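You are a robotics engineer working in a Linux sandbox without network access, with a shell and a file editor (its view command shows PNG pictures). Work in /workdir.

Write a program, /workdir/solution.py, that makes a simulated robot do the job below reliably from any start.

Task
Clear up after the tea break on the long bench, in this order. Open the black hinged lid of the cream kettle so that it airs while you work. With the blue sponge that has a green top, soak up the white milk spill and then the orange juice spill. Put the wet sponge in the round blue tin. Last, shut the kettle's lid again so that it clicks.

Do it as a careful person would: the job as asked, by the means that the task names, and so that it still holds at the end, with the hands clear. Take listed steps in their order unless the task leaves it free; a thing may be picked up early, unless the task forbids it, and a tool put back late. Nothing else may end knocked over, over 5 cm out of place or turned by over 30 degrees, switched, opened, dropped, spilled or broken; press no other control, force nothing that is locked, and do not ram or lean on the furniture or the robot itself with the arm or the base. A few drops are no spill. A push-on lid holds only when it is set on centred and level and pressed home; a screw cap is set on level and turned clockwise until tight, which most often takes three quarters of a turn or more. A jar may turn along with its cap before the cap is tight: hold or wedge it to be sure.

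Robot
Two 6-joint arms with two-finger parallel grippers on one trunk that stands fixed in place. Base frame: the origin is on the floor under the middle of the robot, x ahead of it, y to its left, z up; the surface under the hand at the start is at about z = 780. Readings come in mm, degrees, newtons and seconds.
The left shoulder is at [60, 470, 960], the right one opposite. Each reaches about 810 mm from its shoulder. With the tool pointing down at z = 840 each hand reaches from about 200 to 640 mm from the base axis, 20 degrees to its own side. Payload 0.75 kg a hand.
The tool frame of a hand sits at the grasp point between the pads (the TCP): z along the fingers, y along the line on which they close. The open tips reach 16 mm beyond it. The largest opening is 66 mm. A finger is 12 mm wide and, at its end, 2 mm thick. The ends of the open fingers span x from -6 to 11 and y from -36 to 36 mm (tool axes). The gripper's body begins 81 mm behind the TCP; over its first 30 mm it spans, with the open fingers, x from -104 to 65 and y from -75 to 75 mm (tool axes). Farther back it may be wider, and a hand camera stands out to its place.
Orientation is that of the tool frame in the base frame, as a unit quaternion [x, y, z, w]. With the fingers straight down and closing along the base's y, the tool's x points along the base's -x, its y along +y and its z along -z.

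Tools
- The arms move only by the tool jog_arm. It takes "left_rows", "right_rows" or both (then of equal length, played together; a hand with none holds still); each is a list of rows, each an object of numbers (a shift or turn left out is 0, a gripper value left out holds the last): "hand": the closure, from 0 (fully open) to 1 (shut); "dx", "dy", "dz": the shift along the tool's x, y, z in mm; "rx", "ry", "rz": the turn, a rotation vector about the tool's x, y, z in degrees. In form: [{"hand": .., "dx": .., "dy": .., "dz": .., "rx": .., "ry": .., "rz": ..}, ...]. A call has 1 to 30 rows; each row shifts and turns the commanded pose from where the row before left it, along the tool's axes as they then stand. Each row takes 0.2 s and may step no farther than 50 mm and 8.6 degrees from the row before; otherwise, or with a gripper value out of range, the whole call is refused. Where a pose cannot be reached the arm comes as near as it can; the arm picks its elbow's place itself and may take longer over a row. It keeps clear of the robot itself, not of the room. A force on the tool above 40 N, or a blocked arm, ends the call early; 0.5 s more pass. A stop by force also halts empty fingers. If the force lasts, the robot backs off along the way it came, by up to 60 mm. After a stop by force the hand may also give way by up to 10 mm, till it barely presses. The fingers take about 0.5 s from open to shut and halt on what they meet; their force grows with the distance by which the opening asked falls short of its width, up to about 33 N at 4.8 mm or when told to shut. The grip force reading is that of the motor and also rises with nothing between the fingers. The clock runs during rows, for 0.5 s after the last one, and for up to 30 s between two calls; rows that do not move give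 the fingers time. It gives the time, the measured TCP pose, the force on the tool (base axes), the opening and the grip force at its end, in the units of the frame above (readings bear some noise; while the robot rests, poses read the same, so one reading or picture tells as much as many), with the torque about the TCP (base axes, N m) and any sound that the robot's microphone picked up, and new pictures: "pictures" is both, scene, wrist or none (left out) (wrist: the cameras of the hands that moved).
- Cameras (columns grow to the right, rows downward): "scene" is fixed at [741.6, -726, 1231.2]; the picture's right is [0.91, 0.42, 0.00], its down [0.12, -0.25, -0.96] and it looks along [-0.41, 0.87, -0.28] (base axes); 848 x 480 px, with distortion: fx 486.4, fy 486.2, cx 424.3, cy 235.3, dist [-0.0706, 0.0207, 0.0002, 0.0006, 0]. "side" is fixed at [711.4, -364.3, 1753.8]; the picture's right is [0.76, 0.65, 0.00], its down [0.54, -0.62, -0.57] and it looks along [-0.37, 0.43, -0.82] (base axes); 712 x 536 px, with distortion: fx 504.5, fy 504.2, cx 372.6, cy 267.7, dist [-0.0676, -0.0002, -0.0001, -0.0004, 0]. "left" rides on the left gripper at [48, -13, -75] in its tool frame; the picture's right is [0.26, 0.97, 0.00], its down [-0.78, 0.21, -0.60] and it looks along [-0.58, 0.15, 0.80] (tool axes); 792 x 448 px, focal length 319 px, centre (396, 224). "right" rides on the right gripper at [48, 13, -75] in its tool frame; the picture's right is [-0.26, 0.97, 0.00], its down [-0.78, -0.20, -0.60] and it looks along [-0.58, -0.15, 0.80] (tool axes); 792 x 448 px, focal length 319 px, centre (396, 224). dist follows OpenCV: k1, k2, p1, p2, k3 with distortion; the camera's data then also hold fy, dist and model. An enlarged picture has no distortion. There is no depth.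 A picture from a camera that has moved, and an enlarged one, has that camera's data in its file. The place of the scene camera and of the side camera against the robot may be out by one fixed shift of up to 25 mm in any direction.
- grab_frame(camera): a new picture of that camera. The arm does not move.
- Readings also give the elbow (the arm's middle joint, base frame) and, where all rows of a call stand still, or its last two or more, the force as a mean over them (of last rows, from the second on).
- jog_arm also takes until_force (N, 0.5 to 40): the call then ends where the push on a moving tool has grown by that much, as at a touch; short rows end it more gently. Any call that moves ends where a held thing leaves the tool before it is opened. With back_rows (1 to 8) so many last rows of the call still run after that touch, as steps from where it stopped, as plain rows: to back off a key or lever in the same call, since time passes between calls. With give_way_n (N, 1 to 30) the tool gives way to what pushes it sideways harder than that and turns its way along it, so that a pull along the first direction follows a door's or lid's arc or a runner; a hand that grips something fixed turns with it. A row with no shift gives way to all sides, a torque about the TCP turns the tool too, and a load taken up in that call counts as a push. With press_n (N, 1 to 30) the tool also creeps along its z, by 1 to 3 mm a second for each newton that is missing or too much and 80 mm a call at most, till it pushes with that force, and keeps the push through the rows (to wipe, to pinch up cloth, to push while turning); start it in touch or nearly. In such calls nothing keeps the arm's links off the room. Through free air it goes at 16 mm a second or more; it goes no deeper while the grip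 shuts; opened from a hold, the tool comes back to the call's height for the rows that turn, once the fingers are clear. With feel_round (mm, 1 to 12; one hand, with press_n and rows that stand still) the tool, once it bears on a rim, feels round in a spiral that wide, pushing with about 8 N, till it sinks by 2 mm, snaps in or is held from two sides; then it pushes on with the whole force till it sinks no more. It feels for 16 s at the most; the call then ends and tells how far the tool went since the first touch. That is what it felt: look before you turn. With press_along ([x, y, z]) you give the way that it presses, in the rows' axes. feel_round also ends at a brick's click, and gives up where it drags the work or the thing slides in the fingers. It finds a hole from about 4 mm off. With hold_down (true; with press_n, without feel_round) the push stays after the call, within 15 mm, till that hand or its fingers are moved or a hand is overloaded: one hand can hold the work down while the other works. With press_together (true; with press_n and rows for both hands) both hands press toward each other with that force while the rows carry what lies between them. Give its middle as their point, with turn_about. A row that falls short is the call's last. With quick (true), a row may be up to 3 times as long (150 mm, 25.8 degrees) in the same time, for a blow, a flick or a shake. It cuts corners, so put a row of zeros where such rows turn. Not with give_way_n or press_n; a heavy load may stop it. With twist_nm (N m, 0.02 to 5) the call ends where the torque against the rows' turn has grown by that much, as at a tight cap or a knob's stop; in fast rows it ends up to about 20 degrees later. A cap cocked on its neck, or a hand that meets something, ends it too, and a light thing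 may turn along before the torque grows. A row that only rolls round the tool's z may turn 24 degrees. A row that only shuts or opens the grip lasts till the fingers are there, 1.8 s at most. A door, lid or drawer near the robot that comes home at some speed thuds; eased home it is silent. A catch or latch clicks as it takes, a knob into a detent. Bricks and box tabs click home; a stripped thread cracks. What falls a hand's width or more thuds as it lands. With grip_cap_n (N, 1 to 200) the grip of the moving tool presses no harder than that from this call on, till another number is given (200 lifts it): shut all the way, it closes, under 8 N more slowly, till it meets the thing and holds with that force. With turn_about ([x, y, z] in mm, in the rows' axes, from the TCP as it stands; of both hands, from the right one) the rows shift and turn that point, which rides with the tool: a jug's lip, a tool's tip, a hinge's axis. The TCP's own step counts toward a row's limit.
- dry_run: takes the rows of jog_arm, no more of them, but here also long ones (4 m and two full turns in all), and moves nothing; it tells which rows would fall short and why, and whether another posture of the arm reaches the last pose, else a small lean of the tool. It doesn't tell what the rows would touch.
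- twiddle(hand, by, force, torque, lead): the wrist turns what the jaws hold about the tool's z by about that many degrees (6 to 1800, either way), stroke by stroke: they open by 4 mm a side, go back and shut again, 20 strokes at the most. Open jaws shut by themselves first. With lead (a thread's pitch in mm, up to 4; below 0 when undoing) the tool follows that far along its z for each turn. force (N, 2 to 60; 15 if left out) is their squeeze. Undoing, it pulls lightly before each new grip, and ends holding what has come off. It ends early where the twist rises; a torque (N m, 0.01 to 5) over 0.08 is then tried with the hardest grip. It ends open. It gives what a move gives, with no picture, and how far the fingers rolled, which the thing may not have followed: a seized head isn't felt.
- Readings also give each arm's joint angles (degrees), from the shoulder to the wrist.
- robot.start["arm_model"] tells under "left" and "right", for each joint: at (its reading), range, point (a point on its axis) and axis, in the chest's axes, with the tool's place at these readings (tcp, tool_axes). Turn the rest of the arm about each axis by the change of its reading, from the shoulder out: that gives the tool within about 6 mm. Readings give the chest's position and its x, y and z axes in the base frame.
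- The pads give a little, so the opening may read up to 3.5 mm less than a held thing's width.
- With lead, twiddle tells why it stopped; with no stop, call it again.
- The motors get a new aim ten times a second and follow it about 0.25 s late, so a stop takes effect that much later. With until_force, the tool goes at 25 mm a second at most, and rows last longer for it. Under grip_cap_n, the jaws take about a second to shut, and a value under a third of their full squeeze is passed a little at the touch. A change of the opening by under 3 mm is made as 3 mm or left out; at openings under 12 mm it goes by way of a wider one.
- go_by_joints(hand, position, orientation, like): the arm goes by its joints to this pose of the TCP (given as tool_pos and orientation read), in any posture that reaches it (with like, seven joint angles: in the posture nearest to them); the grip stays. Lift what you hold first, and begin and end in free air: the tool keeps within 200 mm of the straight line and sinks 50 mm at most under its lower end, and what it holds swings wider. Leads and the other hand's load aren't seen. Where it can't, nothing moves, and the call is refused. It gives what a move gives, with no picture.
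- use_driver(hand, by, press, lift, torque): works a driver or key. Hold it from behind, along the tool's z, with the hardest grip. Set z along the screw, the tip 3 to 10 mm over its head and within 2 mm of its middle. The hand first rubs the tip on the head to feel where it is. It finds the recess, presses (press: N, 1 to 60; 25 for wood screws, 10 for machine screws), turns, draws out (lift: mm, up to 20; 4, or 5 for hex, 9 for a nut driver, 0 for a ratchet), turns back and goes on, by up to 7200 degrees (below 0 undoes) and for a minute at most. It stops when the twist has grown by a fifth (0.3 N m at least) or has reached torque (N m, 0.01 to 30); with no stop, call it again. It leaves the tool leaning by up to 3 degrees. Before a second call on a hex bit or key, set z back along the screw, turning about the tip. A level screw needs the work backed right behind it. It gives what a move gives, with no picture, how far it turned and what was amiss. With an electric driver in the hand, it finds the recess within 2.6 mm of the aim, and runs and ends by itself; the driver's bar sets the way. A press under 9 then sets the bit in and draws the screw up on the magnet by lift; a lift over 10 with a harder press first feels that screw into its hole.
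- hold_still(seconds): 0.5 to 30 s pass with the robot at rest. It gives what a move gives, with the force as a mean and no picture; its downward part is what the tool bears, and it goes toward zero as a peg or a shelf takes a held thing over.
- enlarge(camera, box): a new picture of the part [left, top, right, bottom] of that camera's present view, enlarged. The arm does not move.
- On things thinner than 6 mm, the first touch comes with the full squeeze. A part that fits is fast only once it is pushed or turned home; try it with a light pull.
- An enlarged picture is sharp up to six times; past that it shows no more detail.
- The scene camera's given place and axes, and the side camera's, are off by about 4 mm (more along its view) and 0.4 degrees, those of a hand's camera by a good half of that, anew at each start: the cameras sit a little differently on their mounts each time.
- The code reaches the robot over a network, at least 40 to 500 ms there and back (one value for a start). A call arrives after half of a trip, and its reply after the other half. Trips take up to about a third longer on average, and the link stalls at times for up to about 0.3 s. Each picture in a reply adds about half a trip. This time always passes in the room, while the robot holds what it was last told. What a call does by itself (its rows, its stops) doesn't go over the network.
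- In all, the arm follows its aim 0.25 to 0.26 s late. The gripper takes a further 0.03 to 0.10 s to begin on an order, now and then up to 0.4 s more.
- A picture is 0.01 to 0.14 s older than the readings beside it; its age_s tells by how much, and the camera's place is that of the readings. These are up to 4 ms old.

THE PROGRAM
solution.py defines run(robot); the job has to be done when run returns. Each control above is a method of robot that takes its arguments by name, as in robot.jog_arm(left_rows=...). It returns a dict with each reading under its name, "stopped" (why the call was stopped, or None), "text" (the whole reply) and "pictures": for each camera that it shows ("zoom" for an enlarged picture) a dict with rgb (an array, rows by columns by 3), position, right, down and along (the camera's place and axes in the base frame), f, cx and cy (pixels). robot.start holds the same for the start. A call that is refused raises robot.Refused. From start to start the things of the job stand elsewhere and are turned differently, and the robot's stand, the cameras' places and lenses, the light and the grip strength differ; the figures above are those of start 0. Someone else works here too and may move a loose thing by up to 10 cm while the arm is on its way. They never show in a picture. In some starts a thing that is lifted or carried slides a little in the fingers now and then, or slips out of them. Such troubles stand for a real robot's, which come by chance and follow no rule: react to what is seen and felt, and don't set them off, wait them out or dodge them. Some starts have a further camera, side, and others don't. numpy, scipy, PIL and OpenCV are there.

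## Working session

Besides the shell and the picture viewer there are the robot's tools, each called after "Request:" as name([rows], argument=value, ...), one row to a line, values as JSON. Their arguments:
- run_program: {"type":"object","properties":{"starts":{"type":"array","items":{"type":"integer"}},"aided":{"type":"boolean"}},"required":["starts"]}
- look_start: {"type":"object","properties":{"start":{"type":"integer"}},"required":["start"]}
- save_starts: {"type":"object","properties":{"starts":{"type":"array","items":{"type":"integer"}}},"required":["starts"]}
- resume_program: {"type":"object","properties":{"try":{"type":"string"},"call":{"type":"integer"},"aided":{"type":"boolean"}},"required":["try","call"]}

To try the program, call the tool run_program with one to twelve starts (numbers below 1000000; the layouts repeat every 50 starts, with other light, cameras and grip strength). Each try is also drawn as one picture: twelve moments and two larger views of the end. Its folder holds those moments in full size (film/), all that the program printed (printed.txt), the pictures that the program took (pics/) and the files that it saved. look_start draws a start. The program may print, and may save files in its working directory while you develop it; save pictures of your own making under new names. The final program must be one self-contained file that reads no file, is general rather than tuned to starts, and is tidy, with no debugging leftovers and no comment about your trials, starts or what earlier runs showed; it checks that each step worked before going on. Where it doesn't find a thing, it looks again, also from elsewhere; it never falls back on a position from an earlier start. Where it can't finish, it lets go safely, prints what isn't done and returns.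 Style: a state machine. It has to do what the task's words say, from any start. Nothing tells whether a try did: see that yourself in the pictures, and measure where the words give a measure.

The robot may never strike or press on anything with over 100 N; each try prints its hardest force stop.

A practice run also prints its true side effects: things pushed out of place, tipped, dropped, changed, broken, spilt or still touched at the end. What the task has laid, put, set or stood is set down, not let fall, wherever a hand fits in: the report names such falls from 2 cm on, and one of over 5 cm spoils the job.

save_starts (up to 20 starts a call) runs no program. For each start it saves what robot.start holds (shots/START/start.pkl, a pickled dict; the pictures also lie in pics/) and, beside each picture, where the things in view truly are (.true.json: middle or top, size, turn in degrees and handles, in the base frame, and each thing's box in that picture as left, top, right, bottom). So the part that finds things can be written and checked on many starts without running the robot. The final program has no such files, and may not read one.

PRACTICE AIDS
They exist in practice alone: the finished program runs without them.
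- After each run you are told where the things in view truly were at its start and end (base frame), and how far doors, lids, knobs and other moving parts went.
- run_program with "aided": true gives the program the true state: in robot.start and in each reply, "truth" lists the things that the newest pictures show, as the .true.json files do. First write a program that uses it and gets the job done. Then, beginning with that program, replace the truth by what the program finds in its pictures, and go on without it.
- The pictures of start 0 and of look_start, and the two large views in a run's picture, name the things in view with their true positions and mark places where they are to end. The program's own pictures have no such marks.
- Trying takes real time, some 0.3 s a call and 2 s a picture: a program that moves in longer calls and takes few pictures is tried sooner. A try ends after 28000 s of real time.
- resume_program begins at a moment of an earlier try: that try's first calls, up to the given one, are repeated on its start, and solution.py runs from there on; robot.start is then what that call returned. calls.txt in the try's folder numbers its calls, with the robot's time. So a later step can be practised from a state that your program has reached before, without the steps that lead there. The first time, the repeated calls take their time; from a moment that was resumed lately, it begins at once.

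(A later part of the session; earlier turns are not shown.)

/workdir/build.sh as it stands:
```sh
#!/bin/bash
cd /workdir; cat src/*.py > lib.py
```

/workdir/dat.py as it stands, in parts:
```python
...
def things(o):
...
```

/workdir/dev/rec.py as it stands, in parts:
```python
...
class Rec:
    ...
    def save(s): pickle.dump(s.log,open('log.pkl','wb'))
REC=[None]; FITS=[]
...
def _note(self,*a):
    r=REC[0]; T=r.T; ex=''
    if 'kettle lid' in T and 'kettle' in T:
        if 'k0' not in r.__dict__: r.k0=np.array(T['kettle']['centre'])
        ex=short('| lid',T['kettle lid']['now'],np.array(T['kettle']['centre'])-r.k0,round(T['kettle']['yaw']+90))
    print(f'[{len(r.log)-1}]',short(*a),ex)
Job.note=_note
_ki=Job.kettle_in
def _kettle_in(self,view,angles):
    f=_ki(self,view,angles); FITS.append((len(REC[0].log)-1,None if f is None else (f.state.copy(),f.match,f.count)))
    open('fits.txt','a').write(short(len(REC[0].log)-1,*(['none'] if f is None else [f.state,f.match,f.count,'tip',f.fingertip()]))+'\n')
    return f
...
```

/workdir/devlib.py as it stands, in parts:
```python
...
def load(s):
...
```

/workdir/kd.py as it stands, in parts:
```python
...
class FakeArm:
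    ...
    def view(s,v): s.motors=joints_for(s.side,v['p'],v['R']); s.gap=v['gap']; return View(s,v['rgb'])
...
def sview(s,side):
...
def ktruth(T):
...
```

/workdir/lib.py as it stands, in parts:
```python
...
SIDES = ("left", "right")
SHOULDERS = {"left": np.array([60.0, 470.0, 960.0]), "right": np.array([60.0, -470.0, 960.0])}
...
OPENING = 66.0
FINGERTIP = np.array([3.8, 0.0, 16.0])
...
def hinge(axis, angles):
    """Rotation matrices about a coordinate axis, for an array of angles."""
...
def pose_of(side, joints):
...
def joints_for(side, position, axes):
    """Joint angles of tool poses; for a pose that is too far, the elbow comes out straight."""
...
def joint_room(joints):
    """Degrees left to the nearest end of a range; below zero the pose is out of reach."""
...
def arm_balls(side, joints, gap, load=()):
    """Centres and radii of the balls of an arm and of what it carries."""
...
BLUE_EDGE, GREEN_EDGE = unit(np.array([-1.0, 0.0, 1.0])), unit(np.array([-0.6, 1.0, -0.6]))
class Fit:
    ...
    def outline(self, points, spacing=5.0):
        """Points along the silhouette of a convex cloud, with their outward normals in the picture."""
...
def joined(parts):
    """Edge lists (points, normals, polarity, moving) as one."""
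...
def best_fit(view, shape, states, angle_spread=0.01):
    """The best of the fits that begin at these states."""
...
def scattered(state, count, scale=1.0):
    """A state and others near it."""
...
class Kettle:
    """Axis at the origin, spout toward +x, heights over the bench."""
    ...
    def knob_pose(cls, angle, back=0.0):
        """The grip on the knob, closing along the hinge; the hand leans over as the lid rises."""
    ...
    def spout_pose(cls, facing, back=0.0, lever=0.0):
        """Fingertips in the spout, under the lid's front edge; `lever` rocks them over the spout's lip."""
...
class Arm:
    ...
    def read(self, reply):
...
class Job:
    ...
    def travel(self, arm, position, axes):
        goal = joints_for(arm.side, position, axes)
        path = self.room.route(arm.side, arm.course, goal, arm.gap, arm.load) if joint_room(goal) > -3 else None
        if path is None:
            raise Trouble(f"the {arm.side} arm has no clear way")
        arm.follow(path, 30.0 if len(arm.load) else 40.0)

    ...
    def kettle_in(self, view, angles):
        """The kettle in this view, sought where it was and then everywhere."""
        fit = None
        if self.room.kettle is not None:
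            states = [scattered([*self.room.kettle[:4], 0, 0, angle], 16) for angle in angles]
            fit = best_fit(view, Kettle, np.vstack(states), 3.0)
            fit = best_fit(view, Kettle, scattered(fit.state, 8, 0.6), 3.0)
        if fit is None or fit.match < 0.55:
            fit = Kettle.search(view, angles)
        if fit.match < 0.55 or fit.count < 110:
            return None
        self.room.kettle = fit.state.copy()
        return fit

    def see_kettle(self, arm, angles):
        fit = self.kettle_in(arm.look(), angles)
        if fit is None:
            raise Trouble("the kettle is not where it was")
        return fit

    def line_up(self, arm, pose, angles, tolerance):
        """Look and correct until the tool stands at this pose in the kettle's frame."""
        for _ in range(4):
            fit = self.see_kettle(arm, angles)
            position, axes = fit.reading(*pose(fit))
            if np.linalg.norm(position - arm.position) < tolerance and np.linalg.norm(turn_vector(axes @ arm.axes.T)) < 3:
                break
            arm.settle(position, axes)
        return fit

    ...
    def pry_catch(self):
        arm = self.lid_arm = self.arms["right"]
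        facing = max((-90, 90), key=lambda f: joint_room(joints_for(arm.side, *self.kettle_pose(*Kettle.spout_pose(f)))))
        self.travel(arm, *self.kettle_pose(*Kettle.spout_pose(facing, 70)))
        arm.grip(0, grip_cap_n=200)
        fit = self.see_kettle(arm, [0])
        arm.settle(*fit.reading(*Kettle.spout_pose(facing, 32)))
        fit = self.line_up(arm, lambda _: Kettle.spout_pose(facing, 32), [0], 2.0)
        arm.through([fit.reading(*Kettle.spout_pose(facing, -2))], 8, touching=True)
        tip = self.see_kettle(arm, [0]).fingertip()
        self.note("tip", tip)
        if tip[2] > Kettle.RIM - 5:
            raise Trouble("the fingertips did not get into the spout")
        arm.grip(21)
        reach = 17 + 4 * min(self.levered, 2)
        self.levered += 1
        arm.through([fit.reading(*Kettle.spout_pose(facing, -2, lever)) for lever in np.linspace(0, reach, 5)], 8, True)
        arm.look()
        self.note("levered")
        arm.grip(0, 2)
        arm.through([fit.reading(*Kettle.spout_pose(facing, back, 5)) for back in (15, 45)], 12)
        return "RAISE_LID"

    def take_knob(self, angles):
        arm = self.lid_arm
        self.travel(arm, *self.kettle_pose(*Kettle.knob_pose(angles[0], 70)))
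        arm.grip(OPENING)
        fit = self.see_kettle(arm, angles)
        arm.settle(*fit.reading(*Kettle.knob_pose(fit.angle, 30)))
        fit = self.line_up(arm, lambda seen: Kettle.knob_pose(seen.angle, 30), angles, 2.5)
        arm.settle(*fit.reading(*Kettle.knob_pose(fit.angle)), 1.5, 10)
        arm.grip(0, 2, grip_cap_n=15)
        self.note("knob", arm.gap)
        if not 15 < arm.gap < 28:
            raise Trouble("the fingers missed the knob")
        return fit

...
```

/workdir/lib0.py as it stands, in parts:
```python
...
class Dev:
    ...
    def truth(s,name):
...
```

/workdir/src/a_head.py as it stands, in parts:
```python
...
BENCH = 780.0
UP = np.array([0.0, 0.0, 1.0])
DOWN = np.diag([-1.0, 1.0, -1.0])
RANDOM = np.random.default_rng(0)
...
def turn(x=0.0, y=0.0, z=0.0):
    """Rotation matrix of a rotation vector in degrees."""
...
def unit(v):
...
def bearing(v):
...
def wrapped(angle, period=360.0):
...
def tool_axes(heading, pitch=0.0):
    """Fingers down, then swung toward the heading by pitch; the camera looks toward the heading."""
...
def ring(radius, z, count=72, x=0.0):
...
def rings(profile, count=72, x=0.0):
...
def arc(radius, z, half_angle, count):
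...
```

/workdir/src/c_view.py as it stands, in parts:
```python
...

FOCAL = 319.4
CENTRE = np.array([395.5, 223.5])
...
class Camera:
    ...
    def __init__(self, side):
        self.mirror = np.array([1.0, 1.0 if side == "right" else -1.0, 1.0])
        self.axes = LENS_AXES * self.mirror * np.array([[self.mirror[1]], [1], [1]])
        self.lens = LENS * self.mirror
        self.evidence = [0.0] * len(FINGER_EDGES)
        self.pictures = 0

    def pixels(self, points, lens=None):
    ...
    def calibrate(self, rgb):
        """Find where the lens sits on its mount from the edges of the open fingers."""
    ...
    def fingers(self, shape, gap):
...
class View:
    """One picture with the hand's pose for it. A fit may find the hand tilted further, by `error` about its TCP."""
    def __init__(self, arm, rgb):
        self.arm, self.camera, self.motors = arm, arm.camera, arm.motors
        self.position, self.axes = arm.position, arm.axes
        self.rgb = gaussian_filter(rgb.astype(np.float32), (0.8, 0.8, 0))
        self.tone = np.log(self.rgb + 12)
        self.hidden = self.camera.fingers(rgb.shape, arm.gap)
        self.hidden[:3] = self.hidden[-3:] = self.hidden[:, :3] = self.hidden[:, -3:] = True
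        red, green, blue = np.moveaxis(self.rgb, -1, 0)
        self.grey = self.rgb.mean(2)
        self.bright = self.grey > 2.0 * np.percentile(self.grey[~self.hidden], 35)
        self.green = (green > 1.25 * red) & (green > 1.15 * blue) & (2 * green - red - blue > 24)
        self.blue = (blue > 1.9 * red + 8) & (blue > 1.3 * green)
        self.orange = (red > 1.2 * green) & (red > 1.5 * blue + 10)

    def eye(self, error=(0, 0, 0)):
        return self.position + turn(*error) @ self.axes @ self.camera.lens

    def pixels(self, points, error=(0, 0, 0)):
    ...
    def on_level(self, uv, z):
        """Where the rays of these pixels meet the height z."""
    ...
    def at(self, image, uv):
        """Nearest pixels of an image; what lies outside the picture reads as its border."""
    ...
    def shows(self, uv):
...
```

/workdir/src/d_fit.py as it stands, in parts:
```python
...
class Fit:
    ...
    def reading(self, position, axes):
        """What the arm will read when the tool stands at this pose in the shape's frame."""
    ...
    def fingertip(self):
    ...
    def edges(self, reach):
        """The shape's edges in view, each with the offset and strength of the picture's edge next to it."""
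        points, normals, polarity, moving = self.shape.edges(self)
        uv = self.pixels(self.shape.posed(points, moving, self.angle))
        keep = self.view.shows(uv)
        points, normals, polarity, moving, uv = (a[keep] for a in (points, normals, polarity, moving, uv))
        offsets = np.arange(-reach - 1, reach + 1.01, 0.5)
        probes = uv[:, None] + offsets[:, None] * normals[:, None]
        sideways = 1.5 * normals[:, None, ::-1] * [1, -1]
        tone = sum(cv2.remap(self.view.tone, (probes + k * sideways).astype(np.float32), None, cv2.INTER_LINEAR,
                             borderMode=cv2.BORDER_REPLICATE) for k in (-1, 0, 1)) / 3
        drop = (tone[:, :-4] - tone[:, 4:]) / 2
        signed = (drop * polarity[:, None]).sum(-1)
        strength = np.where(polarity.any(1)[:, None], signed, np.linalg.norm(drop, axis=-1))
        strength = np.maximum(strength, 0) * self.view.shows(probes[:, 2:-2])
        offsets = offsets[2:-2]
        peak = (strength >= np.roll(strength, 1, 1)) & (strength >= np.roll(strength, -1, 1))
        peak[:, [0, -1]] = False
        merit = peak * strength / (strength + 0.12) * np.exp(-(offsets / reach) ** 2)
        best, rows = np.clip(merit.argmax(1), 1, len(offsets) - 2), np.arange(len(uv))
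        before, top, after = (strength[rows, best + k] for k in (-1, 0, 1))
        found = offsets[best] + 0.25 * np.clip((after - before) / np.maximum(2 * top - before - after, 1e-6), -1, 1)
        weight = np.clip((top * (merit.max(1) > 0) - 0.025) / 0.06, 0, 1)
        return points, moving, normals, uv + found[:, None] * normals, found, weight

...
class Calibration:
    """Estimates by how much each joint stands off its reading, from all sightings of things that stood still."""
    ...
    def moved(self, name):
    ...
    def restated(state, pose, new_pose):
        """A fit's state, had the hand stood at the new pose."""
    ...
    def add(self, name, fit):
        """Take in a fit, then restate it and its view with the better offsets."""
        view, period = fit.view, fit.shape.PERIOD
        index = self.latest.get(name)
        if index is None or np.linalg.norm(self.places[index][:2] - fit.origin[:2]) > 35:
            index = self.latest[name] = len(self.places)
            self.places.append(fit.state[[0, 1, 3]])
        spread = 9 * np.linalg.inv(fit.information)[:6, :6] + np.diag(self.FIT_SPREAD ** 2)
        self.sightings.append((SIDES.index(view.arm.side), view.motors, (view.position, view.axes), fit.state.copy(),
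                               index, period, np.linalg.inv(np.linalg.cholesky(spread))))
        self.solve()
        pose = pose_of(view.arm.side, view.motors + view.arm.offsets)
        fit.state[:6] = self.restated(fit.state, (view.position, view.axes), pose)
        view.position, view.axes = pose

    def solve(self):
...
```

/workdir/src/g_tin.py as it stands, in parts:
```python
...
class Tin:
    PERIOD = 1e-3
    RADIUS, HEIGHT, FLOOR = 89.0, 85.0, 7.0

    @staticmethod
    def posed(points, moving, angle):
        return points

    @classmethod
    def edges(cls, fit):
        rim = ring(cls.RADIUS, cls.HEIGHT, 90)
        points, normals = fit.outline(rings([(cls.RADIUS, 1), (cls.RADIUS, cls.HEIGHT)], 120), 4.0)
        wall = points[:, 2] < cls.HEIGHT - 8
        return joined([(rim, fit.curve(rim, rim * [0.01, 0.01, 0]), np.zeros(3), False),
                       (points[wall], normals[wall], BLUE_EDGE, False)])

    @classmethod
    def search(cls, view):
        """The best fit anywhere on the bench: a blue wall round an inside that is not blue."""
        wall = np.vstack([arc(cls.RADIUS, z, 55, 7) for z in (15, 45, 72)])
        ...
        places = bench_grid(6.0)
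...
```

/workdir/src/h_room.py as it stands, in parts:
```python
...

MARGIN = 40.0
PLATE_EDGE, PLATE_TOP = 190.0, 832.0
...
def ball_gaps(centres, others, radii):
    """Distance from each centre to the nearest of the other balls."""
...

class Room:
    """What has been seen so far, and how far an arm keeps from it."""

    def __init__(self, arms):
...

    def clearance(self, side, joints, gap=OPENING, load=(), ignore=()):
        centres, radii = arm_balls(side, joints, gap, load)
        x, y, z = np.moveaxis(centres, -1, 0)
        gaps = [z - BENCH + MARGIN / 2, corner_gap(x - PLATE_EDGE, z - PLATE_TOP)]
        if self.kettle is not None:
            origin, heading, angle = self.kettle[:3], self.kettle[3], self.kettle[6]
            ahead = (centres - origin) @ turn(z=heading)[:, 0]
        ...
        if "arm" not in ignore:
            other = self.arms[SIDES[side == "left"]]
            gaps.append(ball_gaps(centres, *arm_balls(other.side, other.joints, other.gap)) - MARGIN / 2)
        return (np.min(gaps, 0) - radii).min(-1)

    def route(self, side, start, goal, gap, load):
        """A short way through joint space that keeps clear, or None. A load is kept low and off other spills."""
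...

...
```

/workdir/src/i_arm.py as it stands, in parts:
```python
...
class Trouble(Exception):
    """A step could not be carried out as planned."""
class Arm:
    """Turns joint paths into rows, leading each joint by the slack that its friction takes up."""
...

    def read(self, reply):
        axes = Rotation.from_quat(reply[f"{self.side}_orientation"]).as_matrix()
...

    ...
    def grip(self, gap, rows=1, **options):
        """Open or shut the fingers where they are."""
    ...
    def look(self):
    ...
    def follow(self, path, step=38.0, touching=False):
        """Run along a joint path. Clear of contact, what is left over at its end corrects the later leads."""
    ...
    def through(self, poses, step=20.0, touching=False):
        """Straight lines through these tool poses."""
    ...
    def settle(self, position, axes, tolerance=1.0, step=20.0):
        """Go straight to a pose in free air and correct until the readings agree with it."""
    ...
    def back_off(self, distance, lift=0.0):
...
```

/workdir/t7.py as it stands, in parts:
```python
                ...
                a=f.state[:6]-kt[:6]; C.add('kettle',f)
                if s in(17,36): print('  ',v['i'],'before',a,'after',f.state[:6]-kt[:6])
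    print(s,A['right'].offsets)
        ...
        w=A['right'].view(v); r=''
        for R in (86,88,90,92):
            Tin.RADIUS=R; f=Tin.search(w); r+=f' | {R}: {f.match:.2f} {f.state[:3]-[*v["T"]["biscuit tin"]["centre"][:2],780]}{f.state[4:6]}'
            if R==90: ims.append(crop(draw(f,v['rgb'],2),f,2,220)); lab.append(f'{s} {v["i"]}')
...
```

View /workdir/v/a.png

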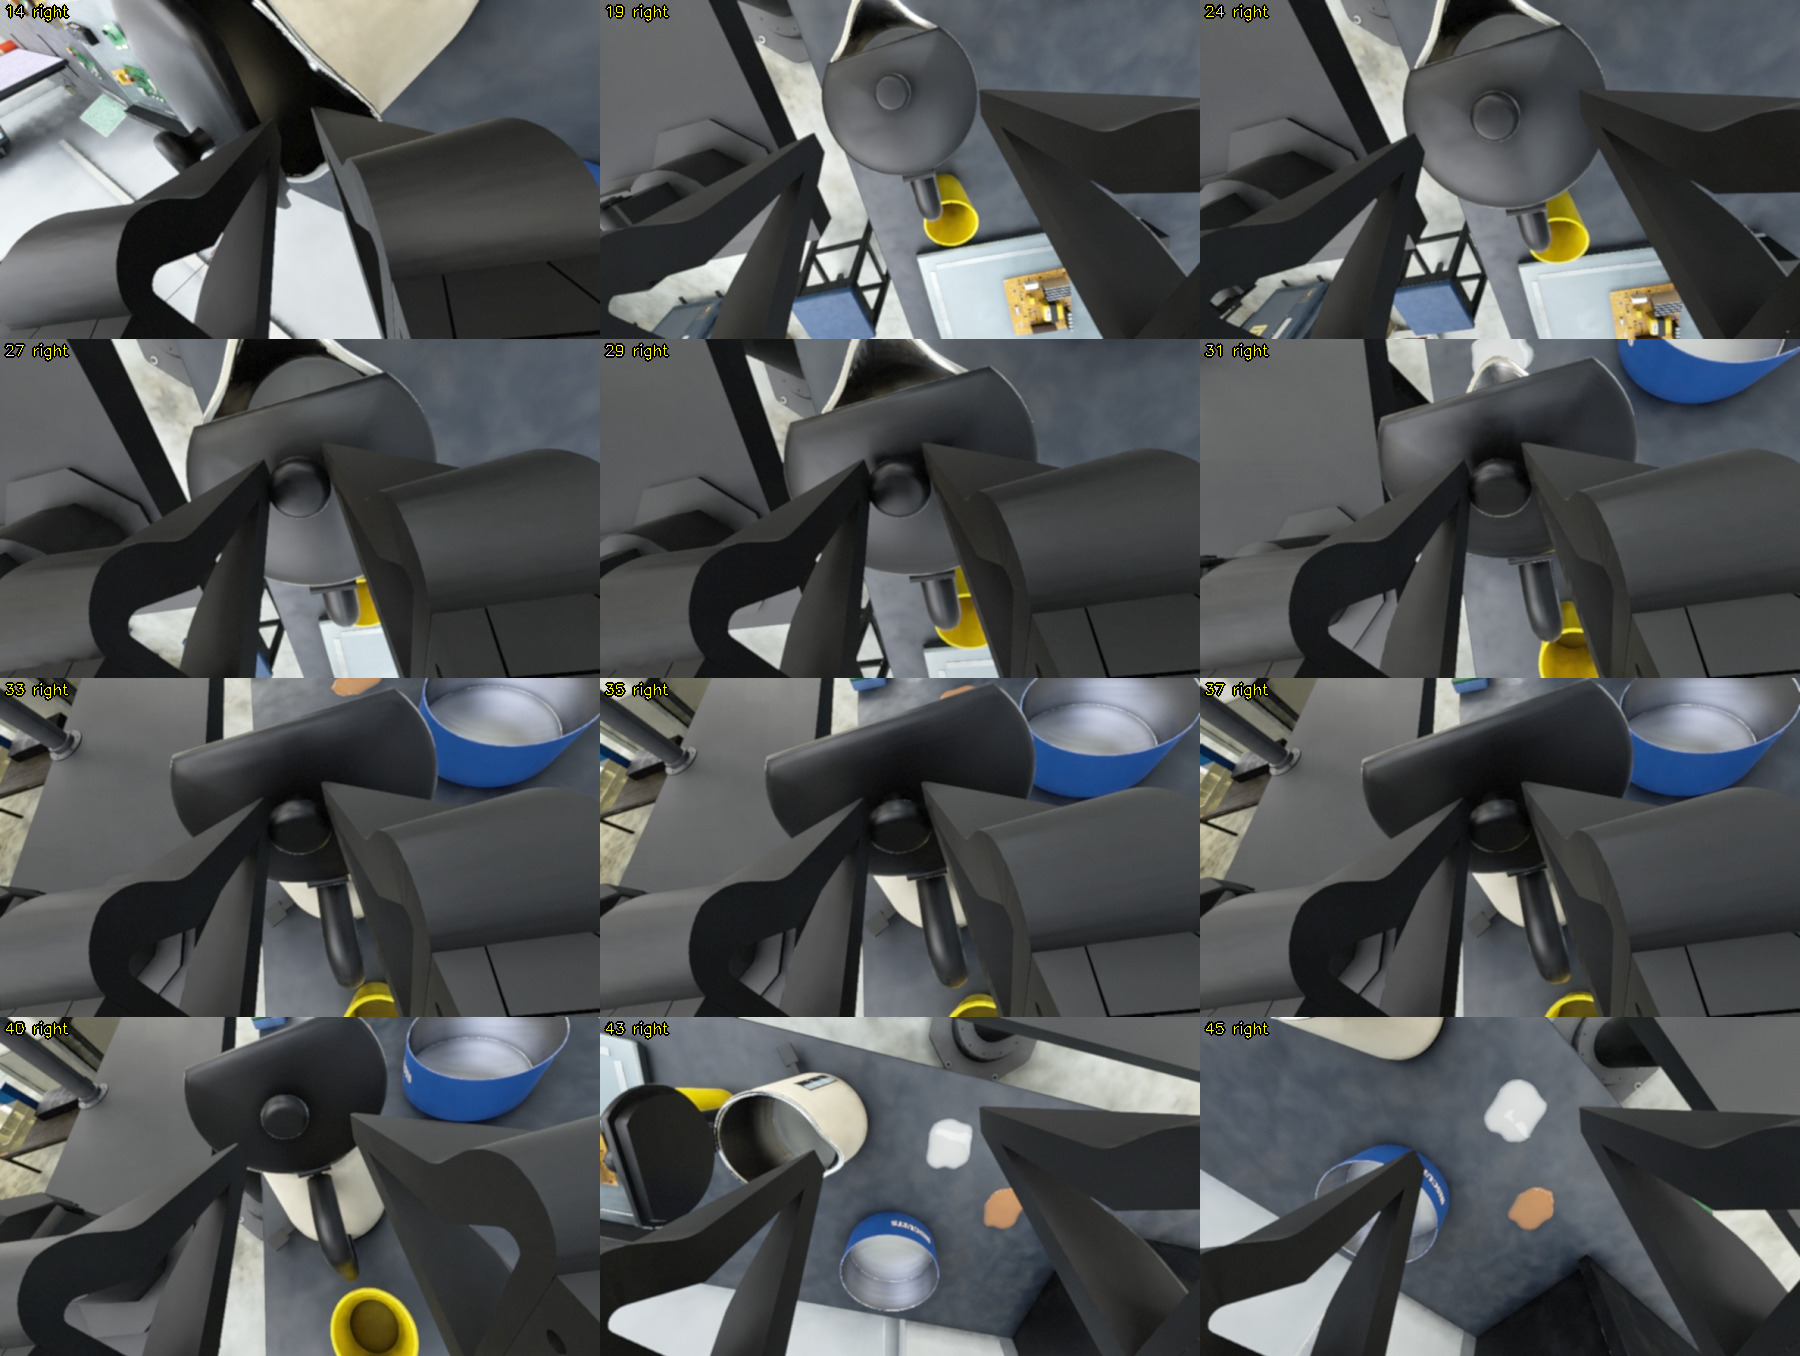

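```bash
cd /workdir && python - <<'E'
s=open('src/d_fit.py').read()
s=s.replace("        keep = self.view.shows(uv)\n","        keep = self.view.shows(uv)\n        keep[0] = True\n")
open('src/d_fit.py','w').write(s)
s=open('t7.py').read()
s=s.replace("(86,88,90,92)","(93,95,97,99)").replace("R==90","R==97").replace("if s in(17,36):","if 0:").replace("Vr[-2:]","Vr[-1:]+[v for v in Vr if v['i']==0]")
open('t7.py','w').write(s)
E
./build.sh; python t7.py | sed 's/  */ /g'
```

```text
2 [-0. 0.1 0.1 3.5 -0.4 2.7]
37 113 | 93: 0.74 [-13.8 -4.4 1.5][-0.3 1.6] | 95: 0.63 [-10.8 -2.8 0.1][-0.6 1.1] | 97: 0.71 [-8.7 6.5 1. ][0.1 0.8] | 99: 0.76 [-6.1 12.1 -1.7][0.3 0.7]
0 87 | 93: 0.75 [-33.6 25.4 3.2][1.7 2.4] | 95: 0.85 [-22.7 12.1 1.2][-0.8 1.2] | 97: 0.87 [-17.6 13.3 0.4][-0.8 0.8] | 99: 0.86 [-11.4 15.3 -1.4][-0.7 0.4]
14 [ 0. 0.5 -0.4 1.9 -2.7 2.1]
45 100 | 93: 0.33 [15. 5.2 4.1][-1.3 -1.7] | 95: 0.68 [-3. 16.8 1.3][0.9 0.9] | 97: 0.84 [-3.7 12.8 -0.3][0.5 1.3] | 99: 0.83 [ 3.7 13. -3.2][0.5 0.7]
0 92 | 93: 0.40 [-3.8 6.8 -0.9][-0.4 0.9] | 95: 0.84 [-10.8 6.4 -1.6][-0.3 1.6] | 97: 0.85 [-6.6 7.3 -2.5][-0.3 1.3] | 99: 0.83 [-1.2 9. -3.7][-0.3 1. ]
36 [-0. 0.3 -0. -1. 1.7 1.9]
38 98 | 93: 0.59 [-11.4 -21.8 0.2][-0.7 1.7] | 95: 0.61 [ -5.5 -20.1 -2. ][-1.6 0.5] | 97: 0.42 [ -5.6 -17.7 0.6][-1.2 0.4] | 99: 0.52 [ -6.1 -10. 0.2][-0.3 0.7]
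0 61 | 93: 0.26 [-11.1 -8.2 0.2][-2.3 0.4] | 95: 0.77 [-16.9 -2.1 0.8][-0.2 1.3] | 97: 0.78 [-11.4 -0.5 -0.6][-0.3 0.7] | 99: 0.76 [-5.5 0.9 -1.7][-0.4 0.1]
9 [-0. 0.5 0. -0.3 -2.3 0.3]
38 108 | 93: 0.74 [ -3.7 -12.2 2.6][-0.1 1.2] | 95: 0.79 [-2.1 -7.2 0.5][0.3 1.3] | 97: 0.71 [ 2.9 -1.4 -2.3][0.2 0.8] | 99: 0.83 [ 4.8 1.4 -3.6][0.3 0.7]
0 96 | 93: 0.75 [-15.5 8.9 4.1][0.9 1.8] | 95: 0.81 [-9. 5.9 1.8][0.2 1.3] | 97: 0.88 [-1.4 1.7 -0.1][-0.6 0.7] | 99: 0.89 [ 5.2 3.2 -2.3][-0.6 0.2]
30 [ 0. -0.1 0.5 1.3 0.3 -2.9]
37 56 | 93: 0.24 [-307.4 512.1 -0. ][3. 1.1] | 95: 0.26 [-305.1 505.5 -0. ][2.2 2.2] | 97: 0.00 [-332.1 551.1 -0. ][ 0.4 -0. ] | 99: 0.15 [-391. 545.8 -0.2][ 0.5 -0.6]
0 139 | 93: 0.43 [-21.6 0.6 0.3][-1.5 1.8] | 95: 0.52 [-18.4 18.2 0.2][1.3 1.4] | 97: 0.63 [-13. 21.1 0.9][1.4 0.8] | 99: 0.64 [-9.1 11.5 0.2][-0.1 0.4]
17 [ 0. -0.4 0.6 5.1 -1.5 -1.3]
43 84 | 93: 0.24 [-268.2 495.5 -0.3][1.5 1.3] | 95: 0.17 [-275.8 485.7 0.3][1.2 2.3] | 97: 0.13 [-327.7 474.3 -0.4][1.3 0. ] | 99: 0.16 [-277.1 499.8 -0.1][2.2 0.8]
0 137 | 93: 0.71 [-30.2 19. 3. ][-1. 2.5] | 95: 0.46 [-4.1 24.2 2.3][-0.1 -0.1] | 97: 0.82 [-9.7 25.6 2.1][-0. 0.5] | 99: 0.89 [-1.5 24.3 1.1][-0.1 -0.2]
```

```bash
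cd /workdir && sed -i 's/RADIUS, HEIGHT, FLOOR = 89.0/RADIUS, HEIGHT, FLOOR = 97.5/' src/g_tin.py && cat > src/f_sponge.py <<'E'


# ---------------------------------------------------------------- the sponge

def blobs(mask, least):
    """The pixels (u, v) of each connected patch, largest first."""
    count, labels, stats, _ = cv2.connectedComponentsWithStats(mask.astype(np.uint8))
    order = 1 + np.argsort(-stats[1:, cv2.CC_STAT_AREA])
    return [np.argwhere(labels == i)[:, ::-1].astype(float) for i in order[:8] if stats[i, cv2.CC_STAT_AREA] >= least]


class Sponge:
    """The sponge lying on one of its faces: long side along x, known by the outline of its upper layer."""
    PERIOD = 180.0

    def __init__(self, size, layer, colour):
        self.size, self.colour = np.array(size), colour
        length, width, height = size
        corners = [arc(8, 0, 45, 6) @ turn(z=45 + 90 * i).T + [x * (length / 2 - 8), y * (width / 2 - 8), 0]
                   for i, (x, y) in enumerate(((1, 1), (-1, 1), (-1, -1), (1, -1)))]
        edge = np.vstack(corners)
        top = edge * [1 - 2 / length, 1 - 2 / width, 1] + height * UP
        self.layer = np.vstack([top, edge + (height - 1.5) * UP, edge + (height - layer) * UP])
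        self.body = np.vstack([self.layer, edge + 1.5 * UP])

    @staticmethod
    def posed(points, moving, angle):
        return points

    def edges(self, fit):
        polarity = {"green": GREEN_EDGE, "blue": BLUE_EDGE, None: np.zeros(3)}[self.colour]
        parts = [(*fit.outline(self.layer, 3.0), polarity, False)]
        if self.colour == "green":
            points, normals = fit.outline(self.body, 4.0)
            low = points[:, 2] < self.size[2] - 12
            parts.append((points[low], normals[low], BLUE_EDGE, False))
        return joined(parts)

    def search(self, view, masked):
        """Fits on the patches of this face's colour."""
        colour = view.green if self.colour == "green" else view.blue | view.green
        mask = cv2.morphologyEx((colour & ~view.hidden & ~masked).astype(np.uint8), cv2.MORPH_OPEN, np.ones((3, 3)))
        fits = []
        for patch in blobs(mask, 150)[:4]:
            points = view.on_level(patch, BENCH + self.size[2] - 4)
            (x, y), sides, angle = cv2.minAreaRect(points[:, :2].astype(np.float32))
            if 25 < min(sides) and max(sides) < 190 and on_bench(np.array([x, y])):
                headings = (angle, angle + 90, angle + 45, angle - 45)
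                fits.append(best_fit(view, self, np.vstack([scattered([x, y, BENCH, h, 0, 0, 0], 3, 0.7) for h in headings])))
        return fits


UPRIGHT = Sponge((94.5, 64.3, 32.0), 7.0, "green")
TUMBLED = (Sponge((94.5, 64.3, 32.0), 25.0, "blue"), Sponge((94.5, 32.0, 64.3), 63.0, None),
           Sponge((64.3, 32.0, 94.5), 93.0, None))
E
cat >> src/g_tin.py <<'E'


# ---------------------------------------------------------------- spills and the cabinet

def liquid_mask(view, name):
    red, _, blue = np.moveaxis(view.rgb, -1, 0)
    return view.orange if name == "juice" else view.bright & (red < 1.2 * blue) & (blue < 1.3 * red)


def spill_in(view, name, masked):
    """Points of the largest patch of this liquid that lies whole in view with bare bench round it."""
    colour = liquid_mask(view, name) & ~masked & ~view.hidden
    for patch in blobs(cv2.morphologyEx(colour.astype(np.uint8), cv2.MORPH_OPEN, np.ones((3, 3))), 150):
        points = view.on_level(patch, BENCH)
        middle, sides, _ = cv2.minAreaRect(points[:, :2].astype(np.float32))
        if not (on_bench(np.array(middle)) and 35 < min(sides) and max(sides) < min(170, 2.2 * min(sides))):
            continue
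        hull = points[cv2.convexHull(points[:, :2].astype(np.float32), returnPoints=False)[:, 0]]
        outward = unit(hull - [*middle, BENCH])
        near, far = view.pixels(hull + 5 * outward), view.pixels(hull + 18 * outward)
        whole = (view.shows(near) & ~view.at(masked, near)).all()
        if whole and view.at(view.bright | view.orange | view.blue, far).mean() < 0.15:
            return points
    return None


def cabinet_corner(views):
    """The near corner of the black cabinet at the back left, from (view, masked) pairs; None if none shows it."""
    step = 6.0
    x, y = np.meshgrid(np.arange(250, 800, step), np.arange(-50, 750, step), indexing="ij")
    cells = np.stack([x, y, np.full(x.shape, BENCH)], -1)
    black, bare = np.zeros(x.shape, bool), np.zeros(x.shape, bool)
    for view, masked in views:
        uv = view.pixels(cells)
        shown = view.shows(uv) & ~view.at(masked, uv) & (np.linalg.norm(cells - view.eye(), axis=-1) < 800)
        if shown.sum() > 500:
            grey = view.at(view.grey, uv)
            dark = grey < 0.5 * np.percentile(view.grey[~view.hidden & ~view.bright], 65)
            black |= shown & dark
            bare |= shown & ~dark
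    votes = (black & ~bare) * 1.0 - bare
    window = np.ones((int(130 / step),) * 2)
    score = cv2.filter2D(votes, -1, window, anchor=(0, 0), borderType=cv2.BORDER_CONSTANT)
    around = cv2.filter2D(black * ~bare * 1.0, -1, np.ones((2 * len(window),) * 2), borderType=cv2.BORDER_CONSTANT)
    inside = cv2.filter2D(black * ~bare * 1.0, -1, window, anchor=(0, 0), borderType=cv2.BORDER_CONSTANT)
    best = np.unravel_index((score - (around - inside)).argmax(), x.shape)
    return cells[best][:2] if score[best] > 0.25 * window.size else None
E
cat >> src/a_head.py <<'E'


def on_bench(point):
    return 200 < point[0] < 820 and abs(point[1]) < 650
E
./build.sh; cat > t8.py <<'E'
from kd import *
from multiprocessing import Pool
def one(s):
    r=f'{s}'; ims=[]
    for side in SIDES:
        w,rgb,T=sview(s,side); m=np.zeros(w.hidden.shape,bool); K=np.array(ktruth(T)[:3])
        fs=UPRIGHT.search(w,m); r+=f' {side[0]}:'
        for f in fs: r+=f" S{f.match:.2f}/{f.count}{(f.origin[:2]-T['sponge']['centre'][:2]).round().astype(int)}"
        for n in('milk','juice'):
            p=spill_in(w,n,m)
            if p is not None: r+=f" {n[0]}{(p.mean(0)-K)[:2].round().astype(int)}"
        c=cabinet_corner([(w,m)])
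        if c is not None: r+=f" C{(c-K[:2]).round().astype(int)}"
    return r
if __name__=='__main__':
    for r in Pool(2).map(one,range(40)): print(r)
E
OMP_NUM_THREADS=1 python t8.py | sed 's/  */ /g; s/\[ /[/g'
```

```text
0 l: S0.72/60[7 -12] m[45 457] C[98 618] r: m[-18 222] j[74 376] C[62 486]
1 l: S0.79/55[-16 -39] C[100 624] r: j[23 -251]
2 l: m[-35 632] C[110 643] r:
3 l: C[94 679] r: j[83 421]
4 l: S0.83/115[10 -17] j[111 360] C[92 674] r: m[-1 223] C[80 500]
5 l: S0.72/108[6 4] m[-1 214] j[109 367] C[250 506] r: S0.65/59[0 5]
6 l: S0.72/55[23 -3] C[118 674] r: j[18 -220]
7 l: S0.73/113[-19 8] m[-22 213] j[74 367] C[262 511] r: j[100 406]
8 l: S0.78/73[0 -12] C[94 662] r: j[38 -261]
9 l: S0.74/103[-15 1] m[-10 219] j[98 370] C[262 511] r:
10 l: C[94 673] r: j[100 392]
11 l: C[88 680] r: m[413 -5] j[11 -258]
12 l: S0.80/65[-17 -24] C[106 612] r: j[29 -250]
13 l: S0.74/50[4 -9] C[88 611] r: j[97 358] C[94 467]
14 l: C[98 755] r: C[44 479]
15 l: C[82 606] r: j[55 -253]
16 l: S0.82/116[32 12] m[-6 235] j[99 388] C[292 535] r: S0.64/54[-2 12]
17 l: r: j[110 330] C[106 451]
18 l: C[118 624] r: j[102 374] C[112 486]
19 l: S0.73/59[11 -7] C[82 624] r: j[86 377] C[124 510]
20 l: S0.78/95[3 13] m[10 243] j[113 402] C[236 562] r: S0.73/65[-8 8] C[62 466]
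21 l: S0.68/101[-2 15] j[103 377] C[170 526] r: S0.67/109[-4 19]
22 l: S0.77/105[0 21] m[-24 251] j[91 395] C[212 526] r:
23 l: S0.72/117[-11 12] m[5 219] j[121 366] C[268 506] r: S0.70/52[-6 -3] m[5 194]
24 l: S0.61/115[11 -17] j[111 361] C[188 514] r: S0.66/62[11 0]
25 l: C[100 656] r: j[27 -234]
26 l: S0.71/99[5 5] j[87 388] C[212 531] r: S0.70/115[-20 12]
27 l: S0.77/55[-5 -12] C[80 668] r:
28 l: S0.68/108[-5 13] j[72 356] C[90 492] r: m[-49 206] C[18 462]
29 l: S0.71/99[27 6] m[2 236] j[111 389] C[310 536] r: j[86 396]
30 l: S0.73/65[-12 -22] C[78 699] r:
31 l: j[115 387] C[106 624] r: j[25 -243]
32 l: S0.76/106[17 25] m[8 277] j[133 425] C[260 574] r:
33 l: S0.67/51[13 -7] C[104 661] r: m[-13 201]
34 l: S0.75/131[13 -10] C[124 611] r: S0.60/37[2 -3] j[43 -269]
35 l: C[94 624] r: m[414 81] j[96 348] C[100 462]
36 l: S0.63/118[8 -6] C[106 618] r: j[85 425]
37 l: S0.78/110[24 -14] C[82 618] r: j[118 406]
38 l: j[87 379] C[86 667] r: m[383 53]
39 l: S0.81/77[0 -9] C[106 623] r: j[77 396]
```

```bash
cd /workdir && python - <<'E'
s=open('src/c_view.py').read()
s=s.replace("(red > 1.5 * blue + 10)","(red > 1.5 * blue + 10) & (green < 2.7 * blue)")
s=s.replace('''    def eye(self, error''','''    def refresh(self):
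        """Take up the arm's latest calibration."""
        self.position, self.axes = pose_of(self.arm.side, self.motors + self.arm.offsets)

    def covered(self, centres, radii):
        """A mask of what these balls hide."""
        mask = np.zeros(self.hidden.shape, np.uint8)
        depths = (centres - self.eye()) @ self.axes @ self.camera.axes[2]
        for uv, depth, radius in zip(self.pixels(centres), depths, radii):
            stretch = np.hypot(1, np.linalg.norm(uv - CENTRE) / FOCAL)
            if depth > radius and stretch < 2.5:
                cv2.circle(mask, np.int32(uv), int(FOCAL * stretch * radius / depth) + 2, 1, -1)
        return mask > 0

    def eye(self, error''')
open('src/c_view.py','w').write(s)
s=open('src/d_fit.py').read()
s=s.replace('''        pose = pose_of(view.arm.side, view.motors + view.arm.offsets)
        fit.state[:6] = self.restated(fit.state, (view.position, view.axes), pose)
        view.position, view.axes = pose
''','''        pose = view.position, view.axes
        view.refresh()
        fit.state[:6] = self.restated(fit.state, pose, (view.position, view.axes))

    def place(self, name):
        return np.r_[self.places[self.latest[name]][:2], BENCH]
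''')
open('src/d_fit.py','w').write(s)
s=open('src/g_tin.py').read()
s=s.replace('''    @classmethod
    def search''','''    @classmethod
    def balls(cls, place):
        centres = np.vstack([rings([(70, 25), (70, 60)], 16), rings([(30, 60)], 5)])
        return place + centres, np.full(len(centres), 33.0)

    @classmethod
    def search''')
open('src/g_tin.py','w').write(s)
s=open('src/h_room.py').read()
s=s.replace("gaps = [z - BENCH + MARGIN / 2,",'gaps = [z - BENCH + (MARGIN if "bench" in ignore else MARGIN / 2),')
s=s.replace("other = self.arms[SIDES[side == \"left\"]]\n            gaps.append(ball_gaps(centres, *arm_balls(other.side, other.joints, other.gap)) - MARGIN / 2)","gaps.append(ball_gaps(centres, *self.other(side).balls()) - MARGIN / 4)")
s=s.replace('''    def clearance(self''','''    def other(self, side):
        return self.arms[SIDES[side == "left"]]

    def screens(self, side, tin=True):
        """Balls of what can stand between this arm's camera and the bench."""
        balls = [self.other(side).balls()]
        if self.kettle is not None:
            balls.append(Kettle.balls(self.kettle[:3], self.kettle[3], self.kettle[6]))
        if self.tin is not None and tin:
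            balls.append(Tin.balls(self.tin))
        return np.vstack([centres for centres, _ in balls]), np.concatenate([radii for _, radii in balls])

    def clearance(self''')
s=s.replace('''    def route(self''','''    def ease(self, side, joints, gap=OPENING, load=(), ignore=("arm", "bench", "sponge")):
        """Clearance and reach as one figure; from USABLE up a pose will do."""
        ease = np.minimum(USABLE + 3 * joint_room(joints), MARGIN)
        reached = ease > 0
        ease[reached] = np.minimum(ease[reached], self.clearance(side, joints[reached], gap, load, ignore))
        return ease

    def vantage(self, arm, points, extras=None, reserved=None, tin=True):
        """Joints from which the arm's camera shows these points, and as many of the extras as it can."""
        count, middle = 5000, points.mean(0)
        eyes = RANDOM.uniform([170, SHOULDERS[arm.side][1] - 560, 1150], [400, SHOULDERS[arm.side][1] + 560, 1340], (count, 3))
        rays = unit(arm.camera.rays(RANDOM.uniform([280, 60], [510, 200], (count, 2))))
        axes = frames(unit(middle - eyes), RANDOM.normal(size=(count, 3))) @ np.swapaxes(frames(rays, UP), 1, 2)
        joints = np.vstack([joints_for(arm.side, eyes - axes @ arm.camera.lens, axes), arm.joints])
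        joints = joints[(joint_room(joints) > 3) & (pose_of(arm.side, joints)[0][:, 2] > 1080)][-500:]
        position, axes = pose_of(arm.side, joints)
        eyes = position + axes @ arm.camera.lens
        hidden = arm.camera.fingers(PICTURE, OPENING)
        centres, radii = self.screens(arm.side, tin)

        def seen(targets):
            uv = arm.camera.pixels((targets - position[:, None]) @ axes)
            u, v = np.moveaxis(np.clip(uv, 10, np.array(PICTURE[::-1]) - 10), -1, 0)
            framed = (u == uv[..., 0]) & (v == uv[..., 1]) & ~hidden[v.astype(int), u.astype(int)]
            offsets = centres - eyes[:, None]
            along = unit(targets - eyes[:, None]) @ np.swapaxes(offsets, 1, 2)
            before = (along > 0) & (along < np.linalg.norm(targets - eyes[:, None], axis=-1)[..., None])
            return framed & ~(before & ((offsets ** 2).sum(-1)[:, None] - along ** 2 < (radii + 12) ** 2)).any(-1)

        clear = self.clearance(arm.side, joints)
        if reserved is not None:
            own, own_radii = arm_balls(arm.side, joints, OPENING)
            clear = np.minimum(clear, (ball_gaps(own, *reserved) - own_radii).min(-1) - MARGIN / 4)
        cost = (1500 * (1 - seen(points).mean(1)) + 30 * np.maximum(MARGIN + 10 - clear, 0)
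                + 0.5 * np.linalg.norm(joints - arm.joints, axis=1) + 60 * (joints != arm.joints).any(1)
                + 0.5 * np.linalg.norm((eyes - middle)[:, :2], axis=1))
        if extras is not None:
            cost -= 400 * seen(extras).mean(1)
        return joints[cost.argmin()]

    def route(self''')
s=s.replace("MARGIN = 40.0","MARGIN, USABLE = 40.0, 12.0")
s=s.replace('''class Room:''','''def frames(first, toward):
    """Right-handed axes whose first one is given and whose second one is square to `toward`."""
    second = unit(np.cross(toward, first))
    return np.stack([first, second, np.cross(first, second)], -1)


class Room:''')
open('src/h_room.py','w').write(s)
s=open('src/c_view.py').read()
s=s.replace("FOCAL = 319.4","PICTURE = (448, 792)\nFOCAL = 319.4")
open('src/c_view.py','w').write(s)
s=open('src/i_arm.py').read()
s=s.replace('''    def read(self''','''    def balls(self):
        return arm_balls(self.side, self.joints, self.gap, self.load)

    def read(self''')
open('src/i_arm.py','w').write(s)
E
cat > src/j_grasp.py <<'E'


# ---------------------------------------------------------------- ways to hold the sponge

class Grasp:
    """A hold across the sponge's width, with the hand leaning along its length and shifted back from its middle."""

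    def __init__(self, side, shape, tilt, shift):
        self.side, self.shape, self.tilt = side, shape, tilt
        length, width, height = shape.size
        self.position, self.axes = np.array([-shift, 0.0, height - 2]), tool_axes(0, tilt)
        self.corners = (shape.body[::3] - self.position) @ self.axes
        self.middle = (UP * height / 2 - self.position) @ self.axes
        centres = np.array([(x, y, z) for x in np.linspace(16 - length / 2, length / 2 - 16, 3)
                            for y in {16 - width / 2, width / 2 - 16} for z in {16, height - 16}])
        self.load = (np.c_[(centres - self.position) @ self.axes, np.full(len(centres), 17.0)],)

    def tool(self, places, headings):
        """Tool poses that put the sponge's foot at these places, turned to these headings."""
        spin = hinge(2, headings)
        return places + spin @ self.position, spin @ self.axes

    def approach(self, finger):
        """Tool poses in the sponge's frame. The opening is barely wider than the sponge, so one finger goes down
        beside it and nudges it before the other one follows."""
        pivot = np.array([0.0, finger * OPENING / 2, self.shape.size[2] - 12])
        poses = []
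        for roll, aside, lift in ((0, 0, 65), (14, 6, 32), (14, 6, 8), (14, -2.5, 8), (0, -4, 8), (0, -4, 0)):
            rolled = turn(x=-finger * roll)
            poses.append((pivot + rolled @ (self.position + lift * UP - pivot) + [0, finger * aside, 0], rolled @ self.axes))
        return poses

    def pick_ease(self, room, places, headings, finger):
        spin = hinge(2, headings)
        return np.min([room.ease(self.side, joints_for(self.side, places + spin @ position, spin @ axes))
                       for position, axes in self.approach(finger)], 0)

    def wipe_plan(self, room, points, margin=12.0):
        """The ease of wiping over these points, with the sponge's places and its heading."""
        outward = bearing(points.mean(0) - SHOULDERS[self.side])
        half = self.shape.size[:2] / 2 - 7
        best = -np.inf, None, None
        for swing in range(-90, 91, 10):
            spin = turn(z=outward + swing)
            local = (points @ spin)[:, :2]
            middle = (local.min(0) + local.max(0)) / 2
            reach = np.maximum(np.ptp(local, axis=0) / 2 + margin - half, [0, 12])
            lanes = np.linspace(-reach[0], reach[0], 1 + int(np.ceil(reach[0] / half[0])))
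            places = np.array([(middle[0] + lane, middle[1] + end * (-1) ** i * reach[1], BENCH)
                               for i, lane in enumerate(lanes) for end in (-1, 1)]) @ spin.T
            joints = joints_for(self.side, *self.tool(places, outward + swing))
            ease = room.ease(self.side, joints, 45, self.load).min() - abs(swing) / 45
            if ease > best[0]:
                best = ease, places, outward + swing
        return best

    def tin_plan(self, room):
        """The ease of laying the sponge in the tin, the tool pose for it and the lift that clears the rim."""
        floor, rim = BENCH + Tin.FLOOR, BENCH + Tin.HEIGHT
        outward = bearing(room.tin - SHOULDERS[self.side])

        def rated(values):
            axes = hinge(2, outward + values[:, 3]) @ hinge(0, values[:, 5]) @ hinge(1, -values[:, 4]) @ DOWN
            corners = (self.corners - self.middle) @ np.swapaxes(axes, 1, 2)
            drop = np.abs(values[:, 2])
            middle = np.c_[room.tin[:2] + values[:, :2], floor + drop - corners[..., 2].min(1)]
            position, lift = middle - axes @ self.middle, rim + 28 - floor - drop
            low, high = (joints_for(self.side, position + up[:, None] * UP, axes) for up in (0 * lift, lift))
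            inside = Tin.RADIUS - np.linalg.norm(corners[..., :2] + values[:, None, :2], axis=-1).max(1)
            centres, radii = arm_balls(self.side, low, OPENING)
            wall = np.hypot(np.linalg.norm((centres - room.tin)[..., :2], axis=-1) - Tin.RADIUS,
                            np.maximum(centres[..., 2] - rim, 0))
            wall = (np.minimum(wall, centres[..., 2] - floor) - radii).min(1)
            fall = middle[:, 2] - floor - 16
            eases = np.array([room.ease(self.side, joints, ignore=("arm", "bench", "sponge", "tin")) for joints in (low, high)]
                             + [USABLE + 1.5 * (inside - 10), USABLE + 2.5 * (wall - 3), USABLE + 0.9 * (42 - fall),
                                USABLE + 1.2 * (24 - drop)])
            return np.minimum(eases, MARGIN).mean(0) / 4 + eases.min(0), eases.min(0), position, axes, lift

        spread = np.array([14.0, 14.0, 12.0, 35.0, 20.0, 14.0])
        values = [0, 0, 0, 0, self.tilt, 0] + RANDOM.normal(size=(900, 6)) * spread
        for scale in (0.6, 0.45, 0.3, 0.2, 0.12, 0.06):
            leaders = values[np.argsort(-rated(values)[0])[:8]]
            values = np.vstack([leaders, np.repeat(leaders, 25, 0) + RANDOM.normal(size=(200, 6)) * spread * scale])
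        merit, ease, position, axes, lift = rated(values)
        best = merit.argmax()
        return ease[best], (position[best], axes[best]), lift[best]
E
cat > src/m_job.py <<'E'


# ---------------------------------------------------------------- the job

LID_OPEN, LID_AJAR = 82.0, 3.0
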